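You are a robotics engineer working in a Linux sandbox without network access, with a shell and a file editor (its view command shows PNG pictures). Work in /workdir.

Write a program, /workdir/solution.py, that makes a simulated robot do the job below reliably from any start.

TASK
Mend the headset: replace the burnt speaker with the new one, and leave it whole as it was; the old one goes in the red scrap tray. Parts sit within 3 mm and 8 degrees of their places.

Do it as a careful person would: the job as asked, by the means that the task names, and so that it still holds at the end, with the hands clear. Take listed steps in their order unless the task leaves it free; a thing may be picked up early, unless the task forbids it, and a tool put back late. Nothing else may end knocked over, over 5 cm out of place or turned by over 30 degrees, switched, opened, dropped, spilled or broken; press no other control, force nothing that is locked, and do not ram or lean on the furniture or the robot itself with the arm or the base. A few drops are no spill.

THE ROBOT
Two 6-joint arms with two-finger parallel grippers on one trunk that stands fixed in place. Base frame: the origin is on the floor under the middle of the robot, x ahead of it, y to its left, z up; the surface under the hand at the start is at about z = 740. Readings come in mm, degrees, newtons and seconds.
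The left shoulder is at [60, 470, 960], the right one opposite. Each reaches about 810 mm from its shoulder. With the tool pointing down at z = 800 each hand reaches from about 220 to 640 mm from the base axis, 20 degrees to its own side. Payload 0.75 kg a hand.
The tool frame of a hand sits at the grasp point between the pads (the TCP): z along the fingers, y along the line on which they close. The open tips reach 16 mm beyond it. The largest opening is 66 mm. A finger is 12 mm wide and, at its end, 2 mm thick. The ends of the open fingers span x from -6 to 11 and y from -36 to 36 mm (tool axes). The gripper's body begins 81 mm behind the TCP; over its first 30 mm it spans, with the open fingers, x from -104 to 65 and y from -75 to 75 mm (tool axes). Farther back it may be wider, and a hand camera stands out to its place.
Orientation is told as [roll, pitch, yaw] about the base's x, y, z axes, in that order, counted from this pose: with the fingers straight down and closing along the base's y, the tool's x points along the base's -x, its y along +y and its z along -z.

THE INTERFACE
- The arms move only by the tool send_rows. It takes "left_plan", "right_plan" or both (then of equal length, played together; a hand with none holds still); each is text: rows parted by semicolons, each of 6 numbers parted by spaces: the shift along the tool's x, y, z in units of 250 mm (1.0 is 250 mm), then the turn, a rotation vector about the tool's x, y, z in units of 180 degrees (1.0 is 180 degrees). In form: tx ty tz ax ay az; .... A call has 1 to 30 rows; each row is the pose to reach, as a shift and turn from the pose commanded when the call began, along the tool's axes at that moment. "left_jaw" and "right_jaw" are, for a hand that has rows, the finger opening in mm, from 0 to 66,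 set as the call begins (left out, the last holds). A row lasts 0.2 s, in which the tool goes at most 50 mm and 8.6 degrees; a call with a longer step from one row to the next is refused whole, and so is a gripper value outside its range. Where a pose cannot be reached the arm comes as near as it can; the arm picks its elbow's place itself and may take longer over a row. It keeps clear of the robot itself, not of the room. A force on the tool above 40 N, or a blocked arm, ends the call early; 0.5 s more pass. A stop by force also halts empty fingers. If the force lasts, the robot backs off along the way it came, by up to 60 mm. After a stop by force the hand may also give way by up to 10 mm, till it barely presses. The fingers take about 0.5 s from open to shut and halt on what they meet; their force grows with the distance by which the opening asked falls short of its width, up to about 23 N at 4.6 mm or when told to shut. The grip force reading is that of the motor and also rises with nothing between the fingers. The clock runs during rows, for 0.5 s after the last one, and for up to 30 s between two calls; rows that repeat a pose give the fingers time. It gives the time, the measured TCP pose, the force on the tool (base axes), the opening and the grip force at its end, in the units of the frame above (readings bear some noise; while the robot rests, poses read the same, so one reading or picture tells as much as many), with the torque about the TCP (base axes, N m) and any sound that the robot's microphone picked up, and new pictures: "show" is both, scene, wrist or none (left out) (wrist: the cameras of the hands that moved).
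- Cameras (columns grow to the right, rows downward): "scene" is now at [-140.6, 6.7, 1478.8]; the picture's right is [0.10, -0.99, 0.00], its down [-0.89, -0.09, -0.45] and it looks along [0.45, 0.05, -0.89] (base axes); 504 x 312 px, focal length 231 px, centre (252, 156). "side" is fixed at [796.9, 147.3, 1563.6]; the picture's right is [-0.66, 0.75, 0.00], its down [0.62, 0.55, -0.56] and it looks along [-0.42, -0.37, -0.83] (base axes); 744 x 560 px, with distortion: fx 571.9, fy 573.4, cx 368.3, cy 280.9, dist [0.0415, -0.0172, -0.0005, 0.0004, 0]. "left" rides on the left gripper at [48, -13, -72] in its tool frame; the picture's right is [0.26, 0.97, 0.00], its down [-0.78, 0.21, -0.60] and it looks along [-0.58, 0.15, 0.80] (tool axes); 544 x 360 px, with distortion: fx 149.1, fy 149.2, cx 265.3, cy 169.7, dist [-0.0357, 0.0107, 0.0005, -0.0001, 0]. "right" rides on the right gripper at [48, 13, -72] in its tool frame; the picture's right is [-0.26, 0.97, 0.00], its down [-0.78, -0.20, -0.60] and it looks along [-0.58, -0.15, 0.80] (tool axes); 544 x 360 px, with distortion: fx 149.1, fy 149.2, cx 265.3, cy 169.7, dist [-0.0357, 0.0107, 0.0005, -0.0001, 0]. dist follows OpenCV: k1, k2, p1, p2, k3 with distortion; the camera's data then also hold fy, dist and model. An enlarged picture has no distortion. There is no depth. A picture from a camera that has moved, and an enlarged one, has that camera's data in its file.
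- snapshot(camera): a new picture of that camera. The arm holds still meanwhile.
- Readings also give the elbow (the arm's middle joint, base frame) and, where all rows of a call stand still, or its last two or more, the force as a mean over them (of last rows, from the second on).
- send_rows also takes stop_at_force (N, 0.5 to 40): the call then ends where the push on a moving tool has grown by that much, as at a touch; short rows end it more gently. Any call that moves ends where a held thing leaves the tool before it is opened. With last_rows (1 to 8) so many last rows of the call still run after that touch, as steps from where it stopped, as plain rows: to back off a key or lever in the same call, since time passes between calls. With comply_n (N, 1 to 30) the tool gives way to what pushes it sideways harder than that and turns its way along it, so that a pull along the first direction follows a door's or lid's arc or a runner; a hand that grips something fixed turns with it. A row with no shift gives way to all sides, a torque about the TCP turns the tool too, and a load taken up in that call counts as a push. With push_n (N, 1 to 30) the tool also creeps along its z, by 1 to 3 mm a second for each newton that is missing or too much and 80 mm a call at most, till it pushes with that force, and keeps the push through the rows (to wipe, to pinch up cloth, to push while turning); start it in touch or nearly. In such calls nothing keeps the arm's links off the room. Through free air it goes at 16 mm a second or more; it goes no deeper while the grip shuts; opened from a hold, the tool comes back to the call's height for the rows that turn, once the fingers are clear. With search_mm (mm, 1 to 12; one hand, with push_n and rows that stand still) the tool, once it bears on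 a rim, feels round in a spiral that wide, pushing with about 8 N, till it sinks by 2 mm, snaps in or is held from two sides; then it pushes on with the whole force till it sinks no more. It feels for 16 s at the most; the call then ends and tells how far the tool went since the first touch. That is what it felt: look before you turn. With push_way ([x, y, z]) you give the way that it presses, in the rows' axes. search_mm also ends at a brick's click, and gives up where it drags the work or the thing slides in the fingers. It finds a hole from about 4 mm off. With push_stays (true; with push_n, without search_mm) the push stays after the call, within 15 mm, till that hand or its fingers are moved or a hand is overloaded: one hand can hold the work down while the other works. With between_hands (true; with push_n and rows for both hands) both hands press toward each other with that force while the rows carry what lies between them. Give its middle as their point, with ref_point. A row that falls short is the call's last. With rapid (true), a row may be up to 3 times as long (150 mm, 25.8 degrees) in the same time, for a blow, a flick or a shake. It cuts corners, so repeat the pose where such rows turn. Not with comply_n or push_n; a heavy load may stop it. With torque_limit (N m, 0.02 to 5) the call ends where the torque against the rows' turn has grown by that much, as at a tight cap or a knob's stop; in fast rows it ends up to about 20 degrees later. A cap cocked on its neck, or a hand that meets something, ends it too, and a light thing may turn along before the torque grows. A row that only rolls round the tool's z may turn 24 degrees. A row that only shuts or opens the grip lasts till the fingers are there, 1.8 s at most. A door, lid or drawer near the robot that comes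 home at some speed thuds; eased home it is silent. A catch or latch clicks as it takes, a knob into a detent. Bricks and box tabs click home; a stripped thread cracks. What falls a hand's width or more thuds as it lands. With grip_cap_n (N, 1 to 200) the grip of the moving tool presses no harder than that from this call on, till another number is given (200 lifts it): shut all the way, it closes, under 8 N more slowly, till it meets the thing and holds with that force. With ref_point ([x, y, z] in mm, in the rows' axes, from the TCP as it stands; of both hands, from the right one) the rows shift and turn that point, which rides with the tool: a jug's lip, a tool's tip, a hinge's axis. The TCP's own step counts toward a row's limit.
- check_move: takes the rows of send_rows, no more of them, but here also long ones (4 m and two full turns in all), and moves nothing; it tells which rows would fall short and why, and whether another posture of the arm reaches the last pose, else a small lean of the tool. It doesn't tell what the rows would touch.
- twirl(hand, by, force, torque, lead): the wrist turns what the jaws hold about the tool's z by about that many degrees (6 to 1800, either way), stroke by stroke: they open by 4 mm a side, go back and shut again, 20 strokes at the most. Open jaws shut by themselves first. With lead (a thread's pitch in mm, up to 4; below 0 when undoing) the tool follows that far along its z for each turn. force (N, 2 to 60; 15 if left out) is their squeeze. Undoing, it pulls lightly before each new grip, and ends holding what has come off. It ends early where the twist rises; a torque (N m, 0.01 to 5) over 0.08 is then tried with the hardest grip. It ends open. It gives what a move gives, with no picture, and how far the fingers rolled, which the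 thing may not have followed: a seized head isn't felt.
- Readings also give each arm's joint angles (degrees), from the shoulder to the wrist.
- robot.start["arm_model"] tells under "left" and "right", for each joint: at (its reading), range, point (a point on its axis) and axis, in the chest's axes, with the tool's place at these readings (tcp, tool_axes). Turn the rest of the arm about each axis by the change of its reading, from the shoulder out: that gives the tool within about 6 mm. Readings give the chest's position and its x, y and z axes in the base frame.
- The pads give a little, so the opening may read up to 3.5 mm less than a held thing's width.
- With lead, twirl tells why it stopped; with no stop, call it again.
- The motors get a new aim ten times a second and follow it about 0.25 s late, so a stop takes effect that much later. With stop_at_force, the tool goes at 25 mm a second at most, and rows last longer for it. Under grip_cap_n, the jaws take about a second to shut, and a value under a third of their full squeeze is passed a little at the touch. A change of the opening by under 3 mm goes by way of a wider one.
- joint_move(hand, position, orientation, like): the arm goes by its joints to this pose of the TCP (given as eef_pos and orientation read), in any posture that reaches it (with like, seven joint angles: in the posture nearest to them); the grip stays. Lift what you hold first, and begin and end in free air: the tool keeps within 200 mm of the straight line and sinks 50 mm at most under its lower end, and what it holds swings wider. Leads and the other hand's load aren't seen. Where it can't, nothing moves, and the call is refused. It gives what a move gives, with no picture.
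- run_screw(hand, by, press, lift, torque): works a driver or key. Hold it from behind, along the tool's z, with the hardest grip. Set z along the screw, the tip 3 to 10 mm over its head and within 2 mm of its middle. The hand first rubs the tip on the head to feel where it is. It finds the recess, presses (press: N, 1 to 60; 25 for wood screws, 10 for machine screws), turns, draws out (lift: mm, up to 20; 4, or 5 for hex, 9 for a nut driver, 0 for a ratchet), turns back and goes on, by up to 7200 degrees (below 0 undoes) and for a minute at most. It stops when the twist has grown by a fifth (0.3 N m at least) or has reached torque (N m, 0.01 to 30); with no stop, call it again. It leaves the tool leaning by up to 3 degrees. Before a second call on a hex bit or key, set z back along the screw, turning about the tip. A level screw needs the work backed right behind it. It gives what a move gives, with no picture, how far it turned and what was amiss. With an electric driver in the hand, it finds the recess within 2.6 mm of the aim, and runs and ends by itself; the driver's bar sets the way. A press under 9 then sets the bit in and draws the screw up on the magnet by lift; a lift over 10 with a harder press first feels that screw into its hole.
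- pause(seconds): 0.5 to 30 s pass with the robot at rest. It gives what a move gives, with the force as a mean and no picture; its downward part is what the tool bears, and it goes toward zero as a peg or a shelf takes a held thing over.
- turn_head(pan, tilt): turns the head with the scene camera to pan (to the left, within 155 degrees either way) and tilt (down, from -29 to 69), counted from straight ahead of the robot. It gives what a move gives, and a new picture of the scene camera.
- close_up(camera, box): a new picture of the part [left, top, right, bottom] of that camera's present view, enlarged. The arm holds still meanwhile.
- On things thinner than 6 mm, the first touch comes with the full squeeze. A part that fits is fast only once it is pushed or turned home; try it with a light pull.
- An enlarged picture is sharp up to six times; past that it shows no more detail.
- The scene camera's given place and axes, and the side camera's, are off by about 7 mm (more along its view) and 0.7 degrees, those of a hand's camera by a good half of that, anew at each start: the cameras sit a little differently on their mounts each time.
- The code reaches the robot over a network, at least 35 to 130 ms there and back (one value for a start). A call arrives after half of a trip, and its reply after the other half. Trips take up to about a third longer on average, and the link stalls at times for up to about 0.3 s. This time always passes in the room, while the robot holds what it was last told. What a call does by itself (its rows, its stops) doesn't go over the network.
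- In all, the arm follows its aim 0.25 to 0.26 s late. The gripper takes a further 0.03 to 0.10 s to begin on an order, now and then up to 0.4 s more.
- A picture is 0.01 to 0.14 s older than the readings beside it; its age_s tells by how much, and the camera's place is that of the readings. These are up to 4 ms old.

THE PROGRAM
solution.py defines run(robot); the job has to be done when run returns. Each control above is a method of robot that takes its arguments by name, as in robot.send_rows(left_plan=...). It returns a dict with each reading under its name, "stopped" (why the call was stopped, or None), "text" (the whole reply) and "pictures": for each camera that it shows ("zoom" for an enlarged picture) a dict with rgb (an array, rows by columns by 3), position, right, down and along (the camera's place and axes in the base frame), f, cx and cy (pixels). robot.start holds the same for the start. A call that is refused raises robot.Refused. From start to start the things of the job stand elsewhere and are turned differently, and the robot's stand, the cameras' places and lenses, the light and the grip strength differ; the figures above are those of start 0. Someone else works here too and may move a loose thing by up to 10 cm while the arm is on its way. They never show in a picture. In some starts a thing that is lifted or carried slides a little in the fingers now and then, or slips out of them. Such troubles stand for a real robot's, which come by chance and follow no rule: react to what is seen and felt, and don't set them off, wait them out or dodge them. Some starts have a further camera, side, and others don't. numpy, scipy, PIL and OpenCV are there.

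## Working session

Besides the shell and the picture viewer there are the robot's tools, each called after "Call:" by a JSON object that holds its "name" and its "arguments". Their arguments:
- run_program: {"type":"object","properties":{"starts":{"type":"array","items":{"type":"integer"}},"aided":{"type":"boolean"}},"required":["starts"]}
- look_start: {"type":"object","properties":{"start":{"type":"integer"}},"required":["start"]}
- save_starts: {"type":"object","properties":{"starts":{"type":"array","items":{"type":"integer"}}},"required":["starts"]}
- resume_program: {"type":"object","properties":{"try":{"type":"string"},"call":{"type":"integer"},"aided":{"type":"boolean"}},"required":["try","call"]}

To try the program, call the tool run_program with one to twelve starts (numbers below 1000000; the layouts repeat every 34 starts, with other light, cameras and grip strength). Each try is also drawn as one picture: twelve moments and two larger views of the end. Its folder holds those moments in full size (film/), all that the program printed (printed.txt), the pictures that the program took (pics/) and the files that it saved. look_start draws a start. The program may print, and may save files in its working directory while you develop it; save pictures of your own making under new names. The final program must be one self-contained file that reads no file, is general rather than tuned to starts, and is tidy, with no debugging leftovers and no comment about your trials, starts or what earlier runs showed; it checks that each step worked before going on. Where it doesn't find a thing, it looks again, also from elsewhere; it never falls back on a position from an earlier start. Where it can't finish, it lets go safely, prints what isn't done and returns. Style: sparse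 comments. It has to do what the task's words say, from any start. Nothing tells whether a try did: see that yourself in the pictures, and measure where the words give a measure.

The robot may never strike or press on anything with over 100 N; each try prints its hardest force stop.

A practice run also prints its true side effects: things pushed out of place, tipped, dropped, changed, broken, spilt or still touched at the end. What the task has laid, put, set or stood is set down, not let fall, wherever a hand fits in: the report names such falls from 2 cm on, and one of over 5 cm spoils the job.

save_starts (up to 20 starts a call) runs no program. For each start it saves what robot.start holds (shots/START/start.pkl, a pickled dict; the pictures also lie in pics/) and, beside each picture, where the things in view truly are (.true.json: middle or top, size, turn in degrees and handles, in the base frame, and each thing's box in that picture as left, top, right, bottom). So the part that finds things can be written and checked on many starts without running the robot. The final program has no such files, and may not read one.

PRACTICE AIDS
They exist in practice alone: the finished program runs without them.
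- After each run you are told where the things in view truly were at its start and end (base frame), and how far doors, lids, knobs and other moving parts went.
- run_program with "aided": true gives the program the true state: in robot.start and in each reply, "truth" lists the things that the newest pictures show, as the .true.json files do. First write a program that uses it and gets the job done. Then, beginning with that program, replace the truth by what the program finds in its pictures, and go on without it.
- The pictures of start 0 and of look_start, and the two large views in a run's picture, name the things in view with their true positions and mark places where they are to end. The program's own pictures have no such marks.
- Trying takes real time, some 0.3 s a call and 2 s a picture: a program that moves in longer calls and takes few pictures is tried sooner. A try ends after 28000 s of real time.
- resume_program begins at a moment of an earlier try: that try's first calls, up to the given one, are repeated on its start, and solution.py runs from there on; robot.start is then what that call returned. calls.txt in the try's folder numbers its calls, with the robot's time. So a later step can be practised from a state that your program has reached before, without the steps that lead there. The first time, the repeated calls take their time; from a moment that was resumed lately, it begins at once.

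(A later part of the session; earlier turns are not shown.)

```bash
cd /workdir && wc -l src/*.py && cat src/a_base.py src/b_board.py
```

```text
  258 src/a_base.py
  119 src/b_board.py
  285 src/c_hand.py
  202 src/d_parts.py
  122 src/e_plan.py
  832 src/f_job.py
 1818 total
"""Mend a headset: open the dead cup, swap its speaker and build the cup up again.

All places are in the board's frame (mm): the origin lies under the middle of the dead cup, x points to the
headband and z is the height over the floor. The hand cameras tell where the fingers truly are in that frame.
"""
import collections
import copy
import itertools
import time

import cv2
import numpy as np
from scipy.ndimage import gaussian_filter1d
from scipy.spatial.transform import Rotation

UP = np.array([0., 0., 1.])
DOWN = np.diag([-1., 1., -1.])
BOARD_Z = 751.
TABLE_Z = 740.
BOARD_RGB = np.array([90., 129., 150.])
Pose = collections.namedtuple('Pose', 'p R')
HERE = Pose(np.zeros(3), np.eye(3))


class Trouble(Exception):
    pass


# ---------------------------------------------------------------- geometry

def vec(*v):
    return np.array(v, float)


def norm(v):
    return float(np.linalg.norm(v))


def unit(v):
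    return v / (np.linalg.norm(v, axis=-1, keepdims=True) + 1e-12)


def rot(degrees):
    return cv2.Rodrigues(np.radians(np.asarray(degrees, float)))[0]


def rotvec(R):
    return Rotation.from_matrix(R).as_rotvec(degrees=True)


def heading(angle):
    return vec(np.cos(np.radians(angle)), np.sin(np.radians(angle)), 0)


def bearing(v):
    return float(np.degrees(np.arctan2(v[1], v[0])))


def wrap(angle, period=360.):
    return (angle + period / 2) % period - period / 2


def angle_between(a, b):
    return float(np.degrees(np.arctan2(norm(np.cross(a, b)), a @ b)))


def swing(a, b):
    """The least rotation that takes direction a to direction b."""
    return rot(unit(np.cross(a, b)) * angle_between(a, b))


def level(R):
    """The tilt that this orientation has, and the yaw that is left."""
    tilt = swing(UP, R[:, 2])
    return tilt, bearing((tilt.T @ R)[:, 0])


def compose(a, b):
    return Pose(a.p + a.R @ b.p, a.R @ b.R)


def inverse(a):
    return Pose(-a.R.T @ a.p, a.R.T)


def shifted(pose, step):
    return Pose(pose.p + pose.R @ step, pose.R)


def tool(yaw, lean=0.):
    """Fingers down, the camera looking toward yaw, the tips leaning that way by lean."""
    return rot([0, 0, yaw]) @ rot([0, -lean, 0]) @ DOWN


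def orthonormal(M):
    u, _, v = np.linalg.svd(np.asarray(M, float))
    return u @ v


def jacobian(fun, x, step=1e-3):
    r = fun(x)
    return r, np.stack([(fun(x + d) - r) / step for d in np.eye(len(x)) * step], -1)


def robust_fit(fun, x, mean, info, scale, sigma=1., rounds=5):
    """Gauss-Newton with Cauchy weights and a Gaussian prior; gives the estimate and its information."""
    for _ in range(rounds):
        r, J = jacobian(fun, x)
        w = 1 / (1 + (r / scale) ** 2) / sigma ** 2
        H = J.T * w @ J + info
        x = x - np.linalg.solve(H, J.T * w @ r + info @ (x - mean))
    return x, H


# ---------------------------------------------------------------- pictures

class View:
    """A picture with its camera; p and R place the camera in whatever frame is in use."""

    def __init__(self, pic, gain=None):
        rgb = np.asarray(pic['rgb'])[..., :3].astype(np.float32)
        if gain is None:
            board = rgb[is_board(rgb)]
            gain = BOARD_RGB / np.median(board, 0) if len(board) > 2000 else np.ones(3)
        self.gain, self.rgb = gain, rgb * np.float32(gain)
        self.size = vec(self.rgb.shape[1], self.rgb.shape[0])
        self.f = vec(pic['f'], pic.get('fy', pic['f']))
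        self.c = vec(pic['cx'], pic['cy'])
        self.dist = np.array(pic.get('dist', np.zeros(5)), float)
        self.p = np.array(pic['position'], float)
        self.R = orthonormal(np.transpose([pic['right'], pic['down'], pic['along']]))
        self.free = np.ones(self.rgb.shape[:2], np.float32)
        self.blurred = {}

    def tones(self, blur):
        if blur not in self.blurred:
            self.blurred[blur] = np.log((cv2.GaussianBlur(self.rgb, (0, 0), blur) if blur else self.rgb) + 20)
        return self.blurred[blur]

    def scale(self, P):
        """Pixels per millimetre there."""
        return self.f[0] / max((P - self.p) @ self.R[:, 2], 30)

    def at(self, p, R):
        other = copy.copy(self)
        other.p, other.R = p, R
        return other

    def within(self, pose):
        return self.at(pose.R.T @ (self.p - pose.p), pose.R.T @ self.R)

    def pixel(self, c):
        depth = np.maximum(c[..., 2], np.hypot(c[..., 0], c[..., 1]) / 3 + 1e-6)
        x, y = c[..., 0] / depth, c[..., 1] / depth
        k1, k2, p1, p2, k3 = self.dist
        r = x * x + y * y
        g = 1 + r * (k1 + r * (k2 + r * k3))
        u = x * g + 2 * p1 * x * y + p2 * (r + 2 * x * x)
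        v = y * g + p1 * (r + 2 * y * y) + 2 * p2 * x * y
        return np.stack([u, v], -1) * self.f + self.c

    def project(self, P):
        return self.pixel((P - self.p) @ self.R)

    def rays(self, uv):
        K = np.array([[self.f[0], 0, self.c[0]], [0, self.f[1], self.c[1]], [0, 0, 1]])
        xy = cv2.undistortPoints(np.array(uv, float).reshape(-1, 1, 2), K, self.dist).reshape(-1, 2)
        return unit(np.c_[xy, np.ones(len(xy))] @ self.R.T)

    def on_plane(self, uv, z):
        d = self.rays(uv)
        return self.p + d * ((z - self.p[2]) / d[:, 2])[:, None]

    def shows(self, uv):
        return (sample(self.free, uv) > .99) & (uv > 3).all(-1) & (uv < self.size - 4).all(-1)

    def box(self, P):
        """The part of the picture to enlarge for these points."""
        uv = self.project(P)
        half = np.clip(((np.ptp(uv, axis=0) / 2 + 3) / self.size).max(), 1 / 12, .5) * self.size
        middle = np.clip((uv.min(0) + uv.max(0)) / 2, half, self.size - half)
        return [int(round(v)) for v in np.r_[middle - half, middle + half]]

    def cover(self, points, margin=2):
        """Mark the outline of these points as hidden."""
        hull = cv2.convexHull(self.project(points).round().astype(np.int32))
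        cv2.fillConvexPoly(self.free, hull, 0)
        cv2.polylines(self.free, [hull], True, 0, 2 * margin + 1)

    def normals(self, edges):
        uv = self.project(edges[:, 0])
        along = self.project(edges[:, 0] + .1 * edges[:, 1]) - uv
        out = self.project(edges[:, 0] + .1 * edges[:, 2]) - uv
        n = unit(np.c_[along[:, 1], -along[:, 0]])
        return uv, n * np.where((n * out).sum(1) < 0, -1, 1)[:, None]


def sample(image, uv):
    xy = np.asarray(uv, np.float32).reshape(-1, 2)
    grid = np.resize(xy, (len(xy) // 1024 + 1, min(len(xy) + 1, 1024), 2))
    out = cv2.remap(image, grid, None, cv2.INTER_LINEAR, borderMode=cv2.BORDER_REPLICATE)
    return out.reshape((-1,) + image.shape[2:])[:len(xy)].reshape(np.shape(uv)[:-1] + image.shape[2:])


def contrast(drop, tints):
    """A drop in colour along each edge's tint; without a tint any change counts."""
    return np.where(tints.any(-1), (drop * tints).sum(-1), np.sqrt((drop * drop).mean(-1)))


def find_steps(image, uv, n, span, blur=1., tints=None):
    """Where the image drops most along each normal, and by how much."""
    t = np.arange(-span - 3 * blur, span + 3 * blur + .01, .5)
    across = np.c_[-n[:, 1], n[:, 0]]
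    line = uv[:, None] + n[:, None] * t[None, :, None]
    profile = sum(sample(image, line + k * across[:, None]) for k in (-1, 0, 1)) / 3
    drop = -gaussian_filter1d(profile, 2 * blur, axis=1, order=1, mode='nearest') * 5 * blur
    if tints is not None:
        drop = contrast(drop, tints[:, None])
    peak = np.zeros_like(drop)
    peak[:, 1:-1] = drop[:, 1:-1] * ((drop[:, 1:-1] >= drop[:, :-2]) & (drop[:, 1:-1] > drop[:, 2:]))
    peak = peak.clip(0) * (abs(t) <= span)
    k = (peak * np.exp(-.5 * (t / span) ** 2)).argmax(1).clip(1, len(t) - 2)
    i = np.arange(len(k))
    a, b, c = drop[i, k - 1], drop[i, k], drop[i, k + 1]
    shift = t[k] + (.25 * (a - c) / np.minimum(a - 2 * b + c, -1e-6)).clip(-.5, .5)
    return uv + n * shift[:, None], peak[i, k]


# Edges are arrays [point, direction along, direction out of the side where the image is higher].

def segment(a, b, out, count):
    a, b = vec(*a), vec(*b)
    t = (np.arange(count)[:, None] + .5) / count
    return np.stack(np.broadcast_arrays(a + (b - a) * t, unit(b - a), vec(*out)), 1)


def rectangle(middle, size, yaw, counts, sign=1):
    R, parts = rot([0, 0, yaw]), []
    for k, count in enumerate(counts):
        out, along = R[:, k], R[:, 1 - k] * (size[1 - k] / 2 - 2)
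        for s in (-1, 1):
            mid = vec(*middle) + s * out * size[k] / 2
            parts.append(segment(mid - along, mid + along, sign * s * out, count))
    return np.concatenate(parts)


def circle(middle, radius, count, sign=1):
    a = np.arange(count) * 2 * np.pi / count
    u = np.c_[np.cos(a), np.sin(a), 0 * a]
    return np.stack([u * radius + middle, np.cross(UP, u), sign * u], 1)


def blueness(rgb):
    return rgb[..., 2] - rgb[..., 0]


def is_board(rgb):
    return (blueness(rgb) > .22 * rgb[..., 2]) & (rgb[..., 2] > 40) & (rgb[..., 1] > rgb[..., 0])


# ---------------------------------------------------------------- the board

BOARD_MIDDLE = vec(29, -18, BOARD_Z)
BOARD_SIZE = vec(290, 600)
LABEL = vec(-65.94, -1.29, BOARD_Z + .2)
RACK = vec(134.4, 116.3, 763.3)
OTHER_CUP = vec(0, -138, 0)
FLAT_EDGES = np.concatenate([rectangle(BOARD_MIDDLE, BOARD_SIZE, 0, (100, 50)),
                             rectangle(LABEL, (17.5, 63), 1.92, (20, 6), -1)])
# Things that stand in the way are upright cylinders: x, y, radius and top.
HEADSET = np.array([(0, 0, 50, 760), (0, -138, 50, 795), (48, 0, 12, 772), (48, -138, 12, 772)]
                   + [(x, -69 + s * y, 16, 793) for s in (-1, 1)
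                      for x, y in ((76, 69), (96, 68), (116, 62), (134, 52), (149, 38), (159, 21), (163, 0))], float)
RACK_BLOCKS = np.array([(RACK[0], RACK[1] + y, 13, RACK[2]) for y in range(-60, 61, 10)])


def hidden(P, eye, blocks):
    """Which of these points the cylinders hide from the eye."""
    P = P[:, None]
    sight = (eye - P)[..., :2] * ((blocks[:, 3] - P[..., 2]) / (eye[2] - P[..., 2])).clip(0)[..., None]
    away = blocks[:, :2] - P[..., :2]
    t = ((away * sight).sum(-1) / ((sight * sight).sum(-1) + 1e-6)).clip(0, 1)
    return (np.linalg.norm(away - sight * t[..., None], axis=-1) < blocks[:, 2] + 2).any(1)


def board_edges(view, blocks):
    """The edges in sight: those of the board and its label, and the outline of the rack."""
    rack = rectangle(RACK, (22.6, 143.6), 0, (24, 4))
    facing = ((view.p - rack[:, 0]) * rack[:, 2]).sum(1) > 0
    rack[facing, 0] += .5 * rack[facing, 2] + UP * (BOARD_Z - RACK[2])
    return [edges[~hidden(edges[:, 0], view.p, things) & view.shows(view.project(edges[:, 0]))]
            for edges, things in ((FLAT_EDGES, np.r_[blocks, RACK_BLOCKS]), (rack, blocks))]


def match_board(view, blocks, span):
    """Pair the board's edges with the picture: their points, where they were seen, and the normals."""
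    found = []
    for edges, is_rack in zip(board_edges(view, blocks), (False, True)):
        uv, n = view.normals(edges)
        seen, drop = find_steps(view.rgb[..., 0].copy() if is_rack else blueness(view.rgb), uv, n, span)
        inside, outside = sample(view.rgb, seen - 3 * n), sample(view.rgb, seen + 3 * n)
        ok = (drop > 12) & view.shows(seen)
        if is_rack:
            ok &= (inside[:, 0] > 80) & (inside[:, 2] < 1.15 * inside[:, 0]) & is_board(outside)
        else:
            ok &= is_board(inside) & (blueness(outside) < .5 * blueness(inside))
        found.append((edges[ok, 0], seen[ok], n[ok]))
    return [np.concatenate(part) for part in zip(*found)]


def fit_board(place, blocks, x, mean, info, spans):
    """Fit x so that the view place(x) shows the board; gives x, its information and how many edges agree."""
    for span in spans:
        P, seen, n = match_board(place(x), blocks, span)
        if len(P) < 12:
            return mean, info, 0

        def miss(y):
            return ((place(y).project(P) - seen) * n).sum(1)
        x, H = robust_fit(miss, x, mean, info, span / 5, max(.8, span / 3), 4)
    return x, H, int((abs(miss(x)) < .6).sum())


def search_board(place, blocks, mean, cov):
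    """Like fit_board, from a poor guess."""
    view = place(mean)
    image = cv2.GaussianBlur(is_board(view.rgb).astype(np.float32), (0, 0), 3)
    edges = board_edges(view, blocks)[0][::2]
    if len(edges) < 6:
        return mean, np.linalg.inv(cov), 0
    uv, n = view.normals(edges)
    _, J = jacobian(lambda y: place(y).project(edges[:, 0]), mean)
    steps = np.random.default_rng(0).multivariate_normal(0 * mean, cov, 2500)
    steps[0] = 0
    uv = uv + np.einsum('pij,tj->tpi', J, steps)
    score = ((sample(image, uv - 5 * n) - sample(image, uv + 5 * n)) * view.shows(uv)).sum(1)
    fits = [fit_board(place, blocks, mean + steps[k], mean, np.linalg.inv(cov), (14, 9, 5, 3, 2))
            for k in np.argsort(-score)[:5]]
    return max(fits, key=lambda fit: fit[2])


def overhead(view, middle, half, z, scale=1.):
    """The plane at height z as seen from above, where it is seen, and the place of each of its pixels."""
    xs, ys = (np.arange(-h, h, 1 / scale) + m for h, m in zip(half, middle))
    P = np.stack(np.broadcast_arrays(xs[:, None], ys[None], z), -1)
    uv = view.project(P)
    return sample(view.rgb, uv), view.shows(uv), P


def find_board(view):
    """The board's frame in the robot's, and the head's view in the board's frame; or None."""
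    rgb, seen, P = overhead(view, (450, 0), (450, 700), BOARD_Z, .5)
    blue = cv2.morphologyEx((is_board(rgb) & seen).astype(np.uint8), cv2.MORPH_OPEN, np.ones((3, 3)))
    for bridge in (1, 9, 17, 29):
        joined = cv2.morphologyEx(blue, cv2.MORPH_CLOSE, np.ones((bridge, bridge)))
        _, labels, stats, _ = cv2.connectedComponentsWithStats(joined)
        if len(stats) < 2:
            return None
        inside = labels == 1 + stats[1:, cv2.CC_STAT_AREA].argmax()
        middle, size, yaw = cv2.minAreaRect(P[inside][:, :2].astype(np.float32))
        if abs(np.sort(size) - BOARD_SIZE).max() > 60:
            continue
        fits = []
        for turn in (0, 180):
            R0 = rot([0, 0, yaw + turn + 90 * (size[0] > size[1])])
            p0 = vec(*middle, BOARD_Z) - R0 @ BOARD_MIDDLE

            def place(x):
                R = rot([0, 0, x[2]]) @ R0
                return view.at(R.T @ (view.p + x[3:6] - p0 - vec(x[0], x[1], 0)), R.T @ rot(x[6:]) @ view.R)
            doubt = vec(15, 15, 2, 5, 5, 5, .5, .5, .5)
            x, _, agree = search_board(place, HEADSET, np.zeros(9), np.diag(doubt ** 2))
            fits.append((agree, p0 + vec(x[0], x[1], 0), rot([0, 0, x[2]]) @ R0, place(x)))
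        agree, origin, axes, placed = max(fits, key=lambda fit: fit[0])
        if agree > 120:
            return Pose(origin, axes), placed
    return None
```

```bash
cd /workdir && cat src/c_hand.py
```

```text
# ---------------------------------------------------------------- the arms

JOINTS = [0, 1, 3, 4, 5, 6]
SAG = vec(0, 1.27, .43, 0, .04, .03)
PLAY = vec(.12, .93, .38, .12, .17, .1)
STILL = vec(.04, .05, .1, .12, .12, .15)
STIFFNESS = vec(43, 265, 227, 78, 37, 10.4)
TIP = vec(4.2, 0, 16)
ARM, WRIST = 606., 216.
PICTURE_AGE = .25
FINGER = [np.array(hull, float) for hull in (
    [(4.9, 0, 0), (-4.9, 0, 0), (4.9, 2, 0), (-4.9, 2, 0), (15, 26, -53), (16, 5, -54), (-25, 5, -56), (-24, 26, -54)],
    [(15, 6, -52), (15, 24, -53), (21, 5, -61), (23, 27, -61), (23, 6, -68), (23, 27, -70), (-28, 5, -59),
     (-23, 14, -103)],
    [(17, 11, -73), (17, 23, -65), (-23, 11, -72), (24, 5, -93), (7, 39, -93), (-25, 4, -96), (-25, 4, -59)])]


def on_finger(points, side, gap):
    return np.array(points, float) * (1, side, 1) + (0, side * gap / 2, 0)


def finger_edges(gap, camera_y):
    parts = []
    for s in (-1, 1):
        a, b, c, d, e = on_finger([(5.31, 2.91, -2), (8.94, 10.7, -20), (4.88, 0, 0), (-4.85, 0, 0), (-12, 1.9, -20)],
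                                  s, gap)
        parts.append(segment(a, b, (1, s, .3), 20))
        if gap / 2 - s * camera_y > 8:
            parts += [segment(c, d, (0, -s, 0), 12)[2:-2], segment(d, e, (0, -s, 0), 20)[2:]]
    return np.concatenate(parts)


class Hand:
    """An arm with soft, sticky joints. Its poses are those of the point between the fingertips."""

    def __init__(self, robot, side):
        self.robot, self.side = robot, side
        start = robot.start
        model = start['arm_model'][side]
        self.zero = np.array(model['at'])[JOINTS]
        self.points = np.array(model['point'])[JOINTS] + start['chest position']
        self.axes = unit(np.array(model['axis'])[JOINTS])
        self.limits = np.array(model['range'])[JOINTS]
        self.tcp = np.array(model['tcp']) + start['chest position'], orthonormal(np.transpose(model['tool_axes']))
        self.board = HERE
        self.error = np.zeros(9)
        self.cov = np.diag(vec(1.5, 1.5, 2.5, 2.5, 3, 2.5, 10, 10, 6) ** 2)
        # A joint rests at its command plus its sag, less its play in the way it last moved.
        self.sag = SAG
        self.heard, self.out, self.known, self.dropped = '', True, False, False
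        self.read(start)
        p, R, _ = self.chain(self.q)
        self.lens = View(start['pictures'][side])
        self.told_places, self.told_axes = [R.T @ (self.lens.p - p)], R.T @ self.lens.R
        self.mount, self.gain = (self.told_places[0] - TIP, self.told_axes), self.lens.gain
        self.command = self.landed = self.q_seen = self.q

    def chain(self, q):
        R, t, axes, points = np.eye(3), np.zeros(3), [], []
        for axis, point, angle in zip(self.axes, self.points, q - self.zero):
            axes.append(R @ axis)
            points.append(R @ point + t)
            turn = rot(axis * angle)
            t, R = t + R @ (point - turn @ point), R @ turn
        p = R @ self.tcp[0] + t
        J = np.r_[np.radians(np.cross(axes, p - np.array(points))).T, np.transpose(axes)]
        return p, R @ self.tcp[1], J

    def read(self, reply):
        self.reply, self.fresh = reply, True
        self.dropped |= 'left the tool' in (reply.get('stopped') or '')
        self.gap = reply[self.side + '_finger_gap']
        self.heard += ' '.join(line for line in reply.get('text', '').split('\n') if line.startswith('heard'))
        q = np.array(reply[self.side + '_joint angles'])[JOINTS]
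        R = Rotation.from_euler('xyz', reply[self.side + '_orientation'], degrees=True).as_matrix() @ DOWN
        self.sense(q, reply[self.side + '_eef_pos'], R)

    def sense(self, q, p, R):
        p0, R0, J = self.chain(q)
        self.q = q + np.linalg.solve(J.T @ J + 1e-3 * np.eye(6), J.T @ np.r_[p - p0, rotvec(R @ R0.T)])

    def pose(self, q=None, error=None):
        error = self.error if error is None else error
        p, R, _ = self.chain((self.q if q is None else q) + error[:6])
        origin, axes = self.board
        return Pose(axes.T @ (p + R @ TIP + error[6:] - origin), axes.T @ R)

    def shoulder(self):
        origin, axes = self.board
        return axes.T @ (self.points[1] - origin)

    def solve(self, p, R):
        """The joint readings at which the fingertips are there, or None."""
        origin, axes = self.board
        R = axes @ R
        p = axes @ p + origin - self.error[6:] - R @ TIP
        for q in (self.q + self.error[:6], vec(*self.zero[:5], 0)):
            for _ in range(40):
                p0, R0, J = self.chain(q)
                miss = np.r_[p - p0, rotvec(R @ R0.T)]
                if abs(miss).max() < 1e-3:
                    q = wrap(q - self.error[:6])
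                    inside = (q > self.limits[:, 0] + 3).all() and (q < self.limits[:, 1] - 3).all()
                    if inside and q[2] > 17 and abs(q[3]) < 100 and q[4] > 10:
                        return q
                    break
                step = np.linalg.solve(J.T @ J + 1e-4 * np.eye(6), J.T @ miss)
                q = q + step * min(1, 15 / abs(step).max())
                q[2] = max(q[2], 13 + self.error[2])
        return None

    def reach(self, p, R):
        """Like solve, but the tool may lean a little toward or away from the shoulder to get there."""
        across = np.cross(unit((p - self.shoulder()) * (1, 1, 0)), UP)
        for lean in (0, 2, -2, 4, -4, 7, -7, 11, -11, 16, -16, 22):
            q = self.solve(p, rot(lean * across) @ R)
            if q is not None:
                return q
        raise Trouble('the %s arm cannot reach %s' % (self.side, p.round()))

    def drive(self, command):
        p, R, _ = self.chain(command)
        angles = Rotation.from_matrix(R @ DOWN).as_euler('xyz', degrees=True)
        try:
            reply = self.robot.joint_move(hand=self.side, position=p.tolist(), orientation=angles.tolist(),
                                          like=np.insert(command, 2, 0).tolist())
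        except self.robot.Refused:
            p0, R0, _ = self.chain(self.command)
            row = np.r_[R0.T @ (p - p0) / 250, rotvec(R0.T @ R) / 180]
            count = int(max(norm(row[:3]) / .1, norm(row[3:]) / .04)) + 1
            if count > 30:
                raise Trouble('the %s arm finds no way' % self.side)
            reply = self.rows(np.outer(np.arange(1, count + 1) / count, row))
        self.read(reply)
        self.command, self.landed = self.q - self.sag if reply['stopped'] else command, self.q

    def rows(self, rows, **options):
        options[self.side + '_plan'] = '; '.join(' '.join('%.6f' % v for v in row) for row in rows)
        return self.robot.send_rows(**options)

    def grip(self, gap, force=None, rows=4):
        options = {self.side + '_jaw': float(np.clip(gap, 0, 66))}
        if force:
            options['grip_cap_n'] = force
        self.read(self.rows(np.zeros((rows, 6)), **options))
        self.dropped = False

    def go(self, p, R, force=None, straight=False):
        """Move the fingertips there, leading each joint by its lag.

        With a force (on the fingertips, upward) the joints' yield to it is made up for; without, the lag is learnt.
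        A straight move first takes up the joints' play.
        """
        q, start = self.reach(p, R), self.q
        way = np.sign(q - start) * (abs(q - start) > STILL)
        lead = way * PLAY - self.sag
        if force:
            J = self.chain(q + self.error[:6])[2]
            lead = lead - J[2] * force * np.degrees(1) ** 2 / 1000 / STIFFNESS
        if straight and abs(start + lead - self.command)[:3].max() > .6:
            self.drive(start + lead - .2 * way * PLAY)
        self.drive(q + lead)
        if force is None and not self.reply['stopped'] and abs(q - start).max() < 8:
            self.sag = self.sag + .15 * (self.q - q).clip(-.5, .5) * (abs(self.q - start) > .2)
        return self.pose().p - p

    def glide(self, step, loaded=False):
        """Shift the command but keep its turn, since a new turn jolts the fingertips by a millimetre or two."""
        command = self.command
        p, R = self.pose(command).p + step, self.chain(command)[1]
        for _ in range(4):
            _, R0, J = self.chain(command)
            miss = np.r_[self.board.R @ (p - self.pose(command).p), rotvec(R @ R0.T)]
            command = command + np.linalg.solve(J, miss)
        # The shoulder has the most play, which is taken up if it is not leading already.
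        way = np.sign(command[1] - self.command[1])
        slack = PLAY[1] - way * (self.command + self.sag - self.landed)[1]
        command[1] += way * slack * (slack > .65 and not loaded)
        self.drive(command)

    def give(self):
        """How far the fingertips are pushed aside for each millimetre that they are pushed up."""
        J = self.board.R.T @ self.chain(self.q + self.error[:6])[2][:3]
        shift = J @ (J[2] / STIFFNESS)
        return shift / shift[2] - UP

    def slant(self, p, R):
        """A way up from this pose along which every joint keeps its direction, and so follows without play."""
        outward, q = unit((p - self.shoulder()) * (1, 1, 0)), self.solve(p, R)
        J = self.chain((self.q if q is None else q) + self.error[:6])[2]
        up, out = (np.linalg.solve(J, np.r_[self.board.R @ way, 0, 0, 0])[1] for way in (UP, outward))
        return UP + min(.25, .3 * abs(up / out)) * outward + .25 * np.cross(UP, outward)

    def picture(self, box=None):
        """A picture in the frame of the fingertips."""
        if self.fresh:
            time.sleep(PICTURE_AGE)
        if box is None:
            reply = self.robot.snapshot(camera=self.side)
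        else:
            reply = self.robot.close_up(camera=self.side, box=[int(round(v)) for v in box])
        view = View(reply['pictures'][self.side]) if box is None else View(reply['pictures']['zoom'], self.gain)
        self.gain = view.gain
        # The camera's told place is a reading of the arm too, once its offset from the noisy others is known.
        R = view.R @ self.told_axes.T
        if self.fresh:
            self.told_places.append(R.T @ (view.p - self.chain(self.q)[0]))
        self.sense(self.q, view.p - R @ np.median(self.told_places, 0), R)
        if self.fresh:
            self.landed, self.fresh = self.q, False
        view.p, view.R = self.mount
        for side in (-1, 1):
            for hull in FINGER:
                view.cover(on_finger(hull, side, self.gap))
        if box is None:
            view.free[int(.88 * view.size[1]):] = 0
        return view

    def calibrate(self):
        """Find the camera's place from the outline of the fingers."""
        middle = self.lens.at(*self.mount).project(vec(0, 0, -8))
        shots = []
        for gap in (18, 40, 66):
            self.grip(gap)
            shots.append((self.picture(np.r_[middle - (105, 65), middle + (105, 75)]), self.gap))
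        p0, R0 = self.mount
        grid = np.stack(np.meshgrid(*[np.arange(-16, 16.1, 1.6)] * 3), -1).reshape(-1, 3)
        score = 0
        for view, gap in shots:
            dark = cv2.GaussianBlur(-np.log(view.rgb.max(2) + 20), (0, 0), 3)
            edges = finger_edges(gap, p0[1])[::2]
            n = view.normals(edges)[1]
            uv = view.project(edges[None, :, 0] - grid[:, None])
            score = score + (sample(dark, uv - 4 * n) - sample(dark, uv + 4 * n)).clip(-1, .6).sum(1)
        x = np.r_[grid[score.argmax()], 0, 0, 0]
        for span in (8, 5, 3, 2):
            pairs = []
            for view, gap in shots:
                edges = finger_edges(gap, p0[1] + x[1])
                uv, n = view.at(p0 + x[:3], rot(x[3:]) @ R0).normals(edges)
                seen, drop = find_steps(-view.rgb.mean(2), uv, n, span)
                ok = (drop > 12) & (uv > 3).all(1) & (uv < view.size - 4).all(1)
                pairs.append((view, edges[ok, 0], seen[ok], n[ok]))

            def miss(y):
                return np.concatenate([((view.at(p0 + y[:3], rot(y[3:]) @ R0).project(P) - seen) * n).sum(1)
                                       for view, P, seen, n in pairs])
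            x, _ = robust_fit(miss, x, 0 * x, np.diag(vec(8, 8, 8, .35, .35, .35) ** -2), span / 4)
        self.mount = p0 + x[:3], rot(x[3:]) @ R0
        return (abs(miss(x)) < .6).sum() > 150

    def in_board(self, view, error=None):
        p, R = self.pose(error=error)
        return view.at(p + R @ self.mount[0], R @ self.mount[1])

    def look(self, blocks, load=None):
        """Take a picture and correct the hand's pose by the board in it; gives the view in the board's frame."""
        view = self.picture()
        if load is not None:
            view.cover(load)
        way = abs(self.q - self.q_seen)
        drift = np.r_[.05 + .1 * np.minimum(way, 1) + .008 * way, [.15 + .02 * way[:3].max()] * 3]
        self.cov, self.q_seen = self.cov + np.diag(drift ** 2), self.q.copy()

        def place(x):
            return self.in_board(view, x)

        def share(x, H, agree):
            return agree / max(sum(map(len, board_edges(place(x), blocks))), 50 if self.known else 170)
        found = fit_board(place, blocks, self.error, self.error, np.linalg.inv(self.cov), (7, 4, 2.5, 2))
        if share(*found) < .65 or not self.known:
            wide = self.cov + np.diag(vec(.3, .3, .5, .5, .5, .5, 1, 1, 1) ** 2)
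            other = search_board(place, blocks, self.error, wide)
            if other[2] > found[2] + 5:
                found = other
        self.agree = share(*found)
        if self.agree > (.45 if self.known else .6):
            self.error, self.cov, self.known = found[0], np.linalg.inv(found[1]), True
        return place(self.error)

    def zoom(self, P):
        """An enlarged picture of these points, in the board's frame."""
        return self.in_board(self.picture(self.in_board(self.lens).box(P)))
```

```bash
cd /workdir && cat src/d_parts.py
```

```text
# ---------------------------------------------------------------- the look of the parts

ANY, DARK, RED, ORANGE, BLUE = (0, 0, 0), (0, 0, -1), (1, -1, 0), (1, 0, -1), (0, -2, 2)
SPOKES = circle(0, 1, 72)[:, 0]
CORNERS = 23. * np.array([(1, 1, 0), (-1, 1, 0), (-1, -1, 0), (1, -1, 0)])
RACK_HOLES = np.outer((-60, -20, 20, 60), (0, 1, 0))
GRILLE = np.array([n * heading(90 + 360 * k / n) for n in (6, 12, 18) for k in range(n)])
PIN_GRIP = 6.
Solid = collections.namedtuple('Solid', 'profile tint hollow at', defaults=(ANY, False, HERE))
Lines = collections.namedtuple('Lines', 'edges tint', defaults=(ANY,))
Circles = collections.namedtuple('Circles', 'radius z middles tint', defaults=(np.zeros((1, 3)), ANY))

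# A shape lists turned solids (corners r, z about the part's middle) and circles on them, the upper ones first.
ARC = SPOKES[:19:2, :2]
CUSHION = np.r_[(ARC ** .64 * (8.15, 14) + (35.85, -1))[2:], ARC ** .72 * (-8.15, 13) + (35.85, 0), [(43.8, 4)]]
PAD = [Solid(CUSHION, ANY, True),
       Solid(np.concatenate([CUSHION] + [ARC ** .5 * (s, -12.5) + (35.85, -.5) for s in (-8.15, 8.15)]), ANY, True)]
PAD_ON_CUP = [Solid(np.r_[CUSHION, [(27.5, .5)]], ANY, True)]
SCREEN = [Solid([(27.25, 3.5), (27.25, -3.3)], RED)]
GASKET = [Solid([(23.2, 3.5), (23.1, -3.6), (16.65, 2.5), (16.65, 3.4)], ORANGE, True)]
SPEAKER = [Circles(7.55, 6.6), Circles(17.4, 7), Solid([(18.2, 6.55), (20, 5.3), (19.9, -.9)])]
PIN, HELD_PIN = ([Circles(3.82, z + 9.4), Solid([(3.85, z + 9.4), (4.45, z + 8.6), (4.42, z + .5)]),
                  Solid([(1.95, z + .5), (1.9, z - 7.9), (1, z - 9.35)])] for z in (0, -PIN_GRIP))
LAID = Pose(vec(-5, 0, 0), rot([0, 90, 0]))
LYING_PIN = [solid._replace(at=LAID) for solid in PIN[1:]]
PLATE = [Circles(1.33, 6, GRILLE), Solid([(25.25, 5.75), (25.5, -3.4)]), Circles(3, -3.45, CORNERS),
         Solid([(39.05, -3.75), (39.05, -5.6)], BLUE)]
RACK_TOP = [Circles(3.15, 0, RACK_HOLES), Circles(2.35, -1.2, RACK_HOLES, DARK),
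            Lines(rectangle((0, 0, 0), (22, 142), 0, (100, 12)))]
CUP = [Circles(2.25, -.3, CORNERS), Circles(28.05, 0), Circles(41.5, 0)]
CUP_BODY = [Solid([(43, 0), (43, -10)])]
CRADLE = [Solid([(46.85, 4.5), (46.85, -4.5)], ORANGE)]


def pin_heads(middles):
    return [Circles(3.82, 9.4, middles)] + [PIN[1]._replace(at=shifted(HERE, p)) for p in middles]


def silhouette(solid, view):
    """The outline of a solid, seen in the frame of its part; it is then covered in the view."""
    profile, view = np.array(solid.profile, float), view.within(solid.at)
    rings, middle = SPOKES[:, None] * profile[:, :1] + UP * profile[:, 1:], UP * profile[:, 1].mean()
    points = rings.reshape(-1, 3)
    lines = [points[cv2.convexHull(np.float32(view.project(points)), returnPoints=False)[:, 0]]]
    if solid.hollow:
        sight = profile @ (1, 1j) - (SPOKES @ view.p + 1j * view.p[2])[:, None]
        angle = np.angle(sight / sight.mean(1, keepdims=True)) * np.sign((view.p - middle)[2])
        lines.append(rings[np.arange(len(rings)), angle.argmin(1)])
    edges, outlines = [], []
    for line, out in zip(lines, ((1, 1, 1), (-1, -1, 0))):
        line = line[np.arange(-1, len(line))]
        uv = view.project(line)
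        way = np.r_[0, np.linalg.norm(np.diff(uv, axis=0), axis=1).cumsum()]
        count = int(np.clip(way[-1] / 5, 12, 80))
        at = (np.arange(count) + .5) * way[-1] / count
        P, ahead = (np.transpose([np.interp(at + d, way, c) for c in line.T]) for d in (0, .01))
        edge = np.stack([P, unit(ahead - P), unit((P - middle) * out)], 1)[view.shows(view.project(P))]
        edges.append(edge @ solid.at.R.T + np.outer((1, 0, 0), solid.at.p))
        outlines.append(uv.round().astype(np.int32))
    cv2.fillPoly(view.free, outlines, 0)
    cv2.polylines(view.free, outlines, True, 0, 2)
    return np.concatenate(edges)


def trace(shape, view, pose, front=()):
    """The edges of a part that the parts in front leave in view (in its own frame), and their tints."""
    free = view.free.copy()
    for pieces, at in list(front) + [(shape, pose)]:
        found, local = [], view.within(at)
        local.free = free
        for piece in pieces:
            if isinstance(piece, Solid):
                edges = silhouette(piece, local)
            elif isinstance(piece, Lines):
                edges = piece.edges[local.shows(local.project(piece.edges[:, 0]))]
            else:
                count = int(np.clip(piece.radius * view.scale(at.p) * 1.2, 6, 72))
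                edges = np.tile(circle(UP * piece.z, piece.radius, count), (len(piece.middles), 1, 1))
                edges[:, 0] += np.repeat(piece.middles, count, 0)
                edges = edges[local.shows(local.project(edges[:, 0])) & (local.p[2] > piece.z + 5)]
            found.append((edges, np.tile(vec(*piece.tint), (len(edges), 1))))
    return [np.concatenate(part) for part in zip(*found)]


def moved(pose, x):
    return Pose(pose.p + x[:3], rot(x[3:]) @ pose.R)


def scan(shape, view, pose, steps, grain, front=()):
    """How well the picture matches the part after each of these small moves."""
    edges, tints = trace(shape, view, pose, front)
    if len(edges) < 10:
        return np.zeros(len(steps))
    keep = np.linspace(0, len(edges) - 1, min(len(edges), 120)).astype(int)
    n = view.within(pose).normals(edges[keep])[1]
    uv, J = jacobian(lambda x: view.within(moved(pose, x)).project(edges[keep, 0]), np.zeros(6))
    uv = uv + np.moveaxis(J @ steps.T, -1, 0)
    blur = max(.7, .4 * grain * view.scale(pose.p))
    image = view.tones(round(blur * 2) / 2)
    drop = contrast(sample(image, uv - 1.3 * blur * n) - sample(image, uv + 1.3 * blur * n), tints[keep])
    return (np.tanh(drop / .25) * view.shows(uv)).sum(1) / max(len(keep), 30)


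def settle(shape, view, pose, doubt, x, front=()):
    """Fit a part to the picture from the move x on; gives its pose and the share of its edges that were found."""
    info, scale = np.diag(doubt ** -2), view.scale(pose.p)
    for span in np.maximum(vec(1.6, 1, .6, .4) * scale, 1.5):
        edges, tints = trace(shape, view, moved(pose, x), front)
        if len(edges) < 15:
            return pose, 0.
        uv, n = view.within(moved(pose, x)).normals(edges)
        seen, drop = find_steps(view.tones(0), uv, n, span, max(1, span / 6), tints)
        ok = (drop > .06) & view.shows(seen)
        if ok.sum() < 8:
            return pose, 0.

        def miss(y):
            return ((view.within(moved(pose, y)).project(edges[ok, 0]) - seen[ok]) * n[ok]).sum(1)
        x, _ = robust_fit(miss, x, 0 * x, info, span / 3, max(.5, span / 5) * np.sqrt(ok.sum() / 20), 3)
    return moved(pose, x), (abs(miss(x)) < max(.8, .25 * scale)).sum() / len(edges)


def grid(reach, grain):
    axes = [np.linspace(-r, r, 2 * int(round(r / g)) + 1) * (r > g / 2) for r, g in zip(reach, grain)]
    return np.stack(np.meshgrid(*axes), -1).reshape(-1, len(reach))


def peaks(steps, score, count, apart):
    for _ in range(count):
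        best = steps[score.argmax()]
        yield best
        score = np.where(np.linalg.norm(steps - best, axis=1) < apart, -1, score)


def fit(shape, view, pose, doubt, front=(), grain=None):
    """Like settle, from a guess that is off by up to twice the doubt (mm and degrees)."""
    doubt = vec(*doubt)
    side = max(1., doubt[:2].max() / 3)
    steps = grid(2 * doubt, grain or (side, side, 4, 90, 90, 4))
    score = scan(shape, view, pose, steps, side, front) - .005 * ((steps / doubt) ** 2).sum(1)
    fits = []
    for x in peaks(steps, score, 3, 2.5 * side):
        fits.append(settle(shape, view, pose, doubt, x, front))
        if fits[-1][1] > .85:
            break
    return max(fits, key=lambda result: result[1])


def ground(P):
    return np.where((abs(P[..., :2] - BOARD_MIDDLE[:2]) < BOARD_SIZE / 2).all(-1), BOARD_Z, TABLE_Z)


def resting(P, height):
    """The ways in which a part may lie there: flat, or tipped over the board's edge."""
    yield Pose(vec(P[0], P[1], ground(P) + height / 2), np.eye(3))
    out = abs(P[:2] - BOARD_MIDDLE[:2]) - BOARD_SIZE / 2
    if -20 < out.max() < 35:
        k = out.argmax()
        axis = np.cross(UP, np.eye(3)[k] * np.sign(P[k] - BOARD_MIDDLE[k]))
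        for tilt in (18, 38):
            yield Pose(vec(P[0], P[1], TABLE_Z + height / 2 + tilt / 6), rot(axis * tilt))


def toned(part, view, pose, steps=np.zeros((1, 3))):
    """After each of these shifts, whether the picture is as light or as dark there as the part."""
    ring = (SPOKES[::6] * part.radius * .72 + UP * min(part.height / 3, 6)) @ pose.R.T + pose.p
    return part.tone * (np.median(sample(view.rgb, view.project(ring + steps[:, None]))[..., 0], 1) - 150) >= 0


def search(part, view, poses):
    """Where the picture may show the part, within 20 mm of these poses, with the share of its edges found there."""
    shifts, found = grid((20, 20, 0, 0, 0, 0), (2.5,) * 6), []
    for pose in poses:
        if view.shows(view.project(pose.p)) and view.scale(pose.p) > .45:
            steps = shifts[toned(part, view, pose, shifts[:, :3])]
            for turned in part.turned(pose) * (len(steps) > 0):
                score = scan(part.shape, view, turned, steps, 2.5)
                found.append((score.max(), moved(turned, steps[score.argmax()])))
    best = []
    for _, pose in sorted(found, key=lambda result: -result[0]):
        if len(best) < 14 and sum(norm(view.project(pose.p) - view.project(p)) < 6 for p, _ in best) < 3:
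            best.append(pose)
    return [fit(part.shape, view, pose, part.doubt(2.5)) for pose in best]


def find_tray(view, middle, half):
    """The middle of the tray's floor and how sure that is."""
    rgb, seen, P = overhead(view, middle, np.add(half, 50), BOARD_Z + 9, .5)
    votes = np.where(rgb[..., 0] > 1.7 * rgb[..., 1:].max(-1) + 25, 1, -1) * seen.astype(np.float32)
    offsets, best = grid((66, 66), (2, 2)), (0, None)
    for yaw in range(0, 90, 10):
        square = abs(offsets @ rot([0, 0, yaw])[:2, :2]).max(1).reshape(67, 67)
        kernel = ((square < 44) * 1. - ((square > 48) & (square < 58))).astype(np.float32)
        score = cv2.filter2D(votes, -1, kernel / abs(kernel).sum(), borderType=cv2.BORDER_CONSTANT)
        if score.max() > best[0]:
            best = score.max(), P.reshape(-1, 3)[score.argmax()]
    if best[0] < .4:
        return None, 0
    floor = ground(best[1]) + 4
    return view.on_plane(view.project(best[1]), floor + 5)[0] - 5 * UP, best[0]
```

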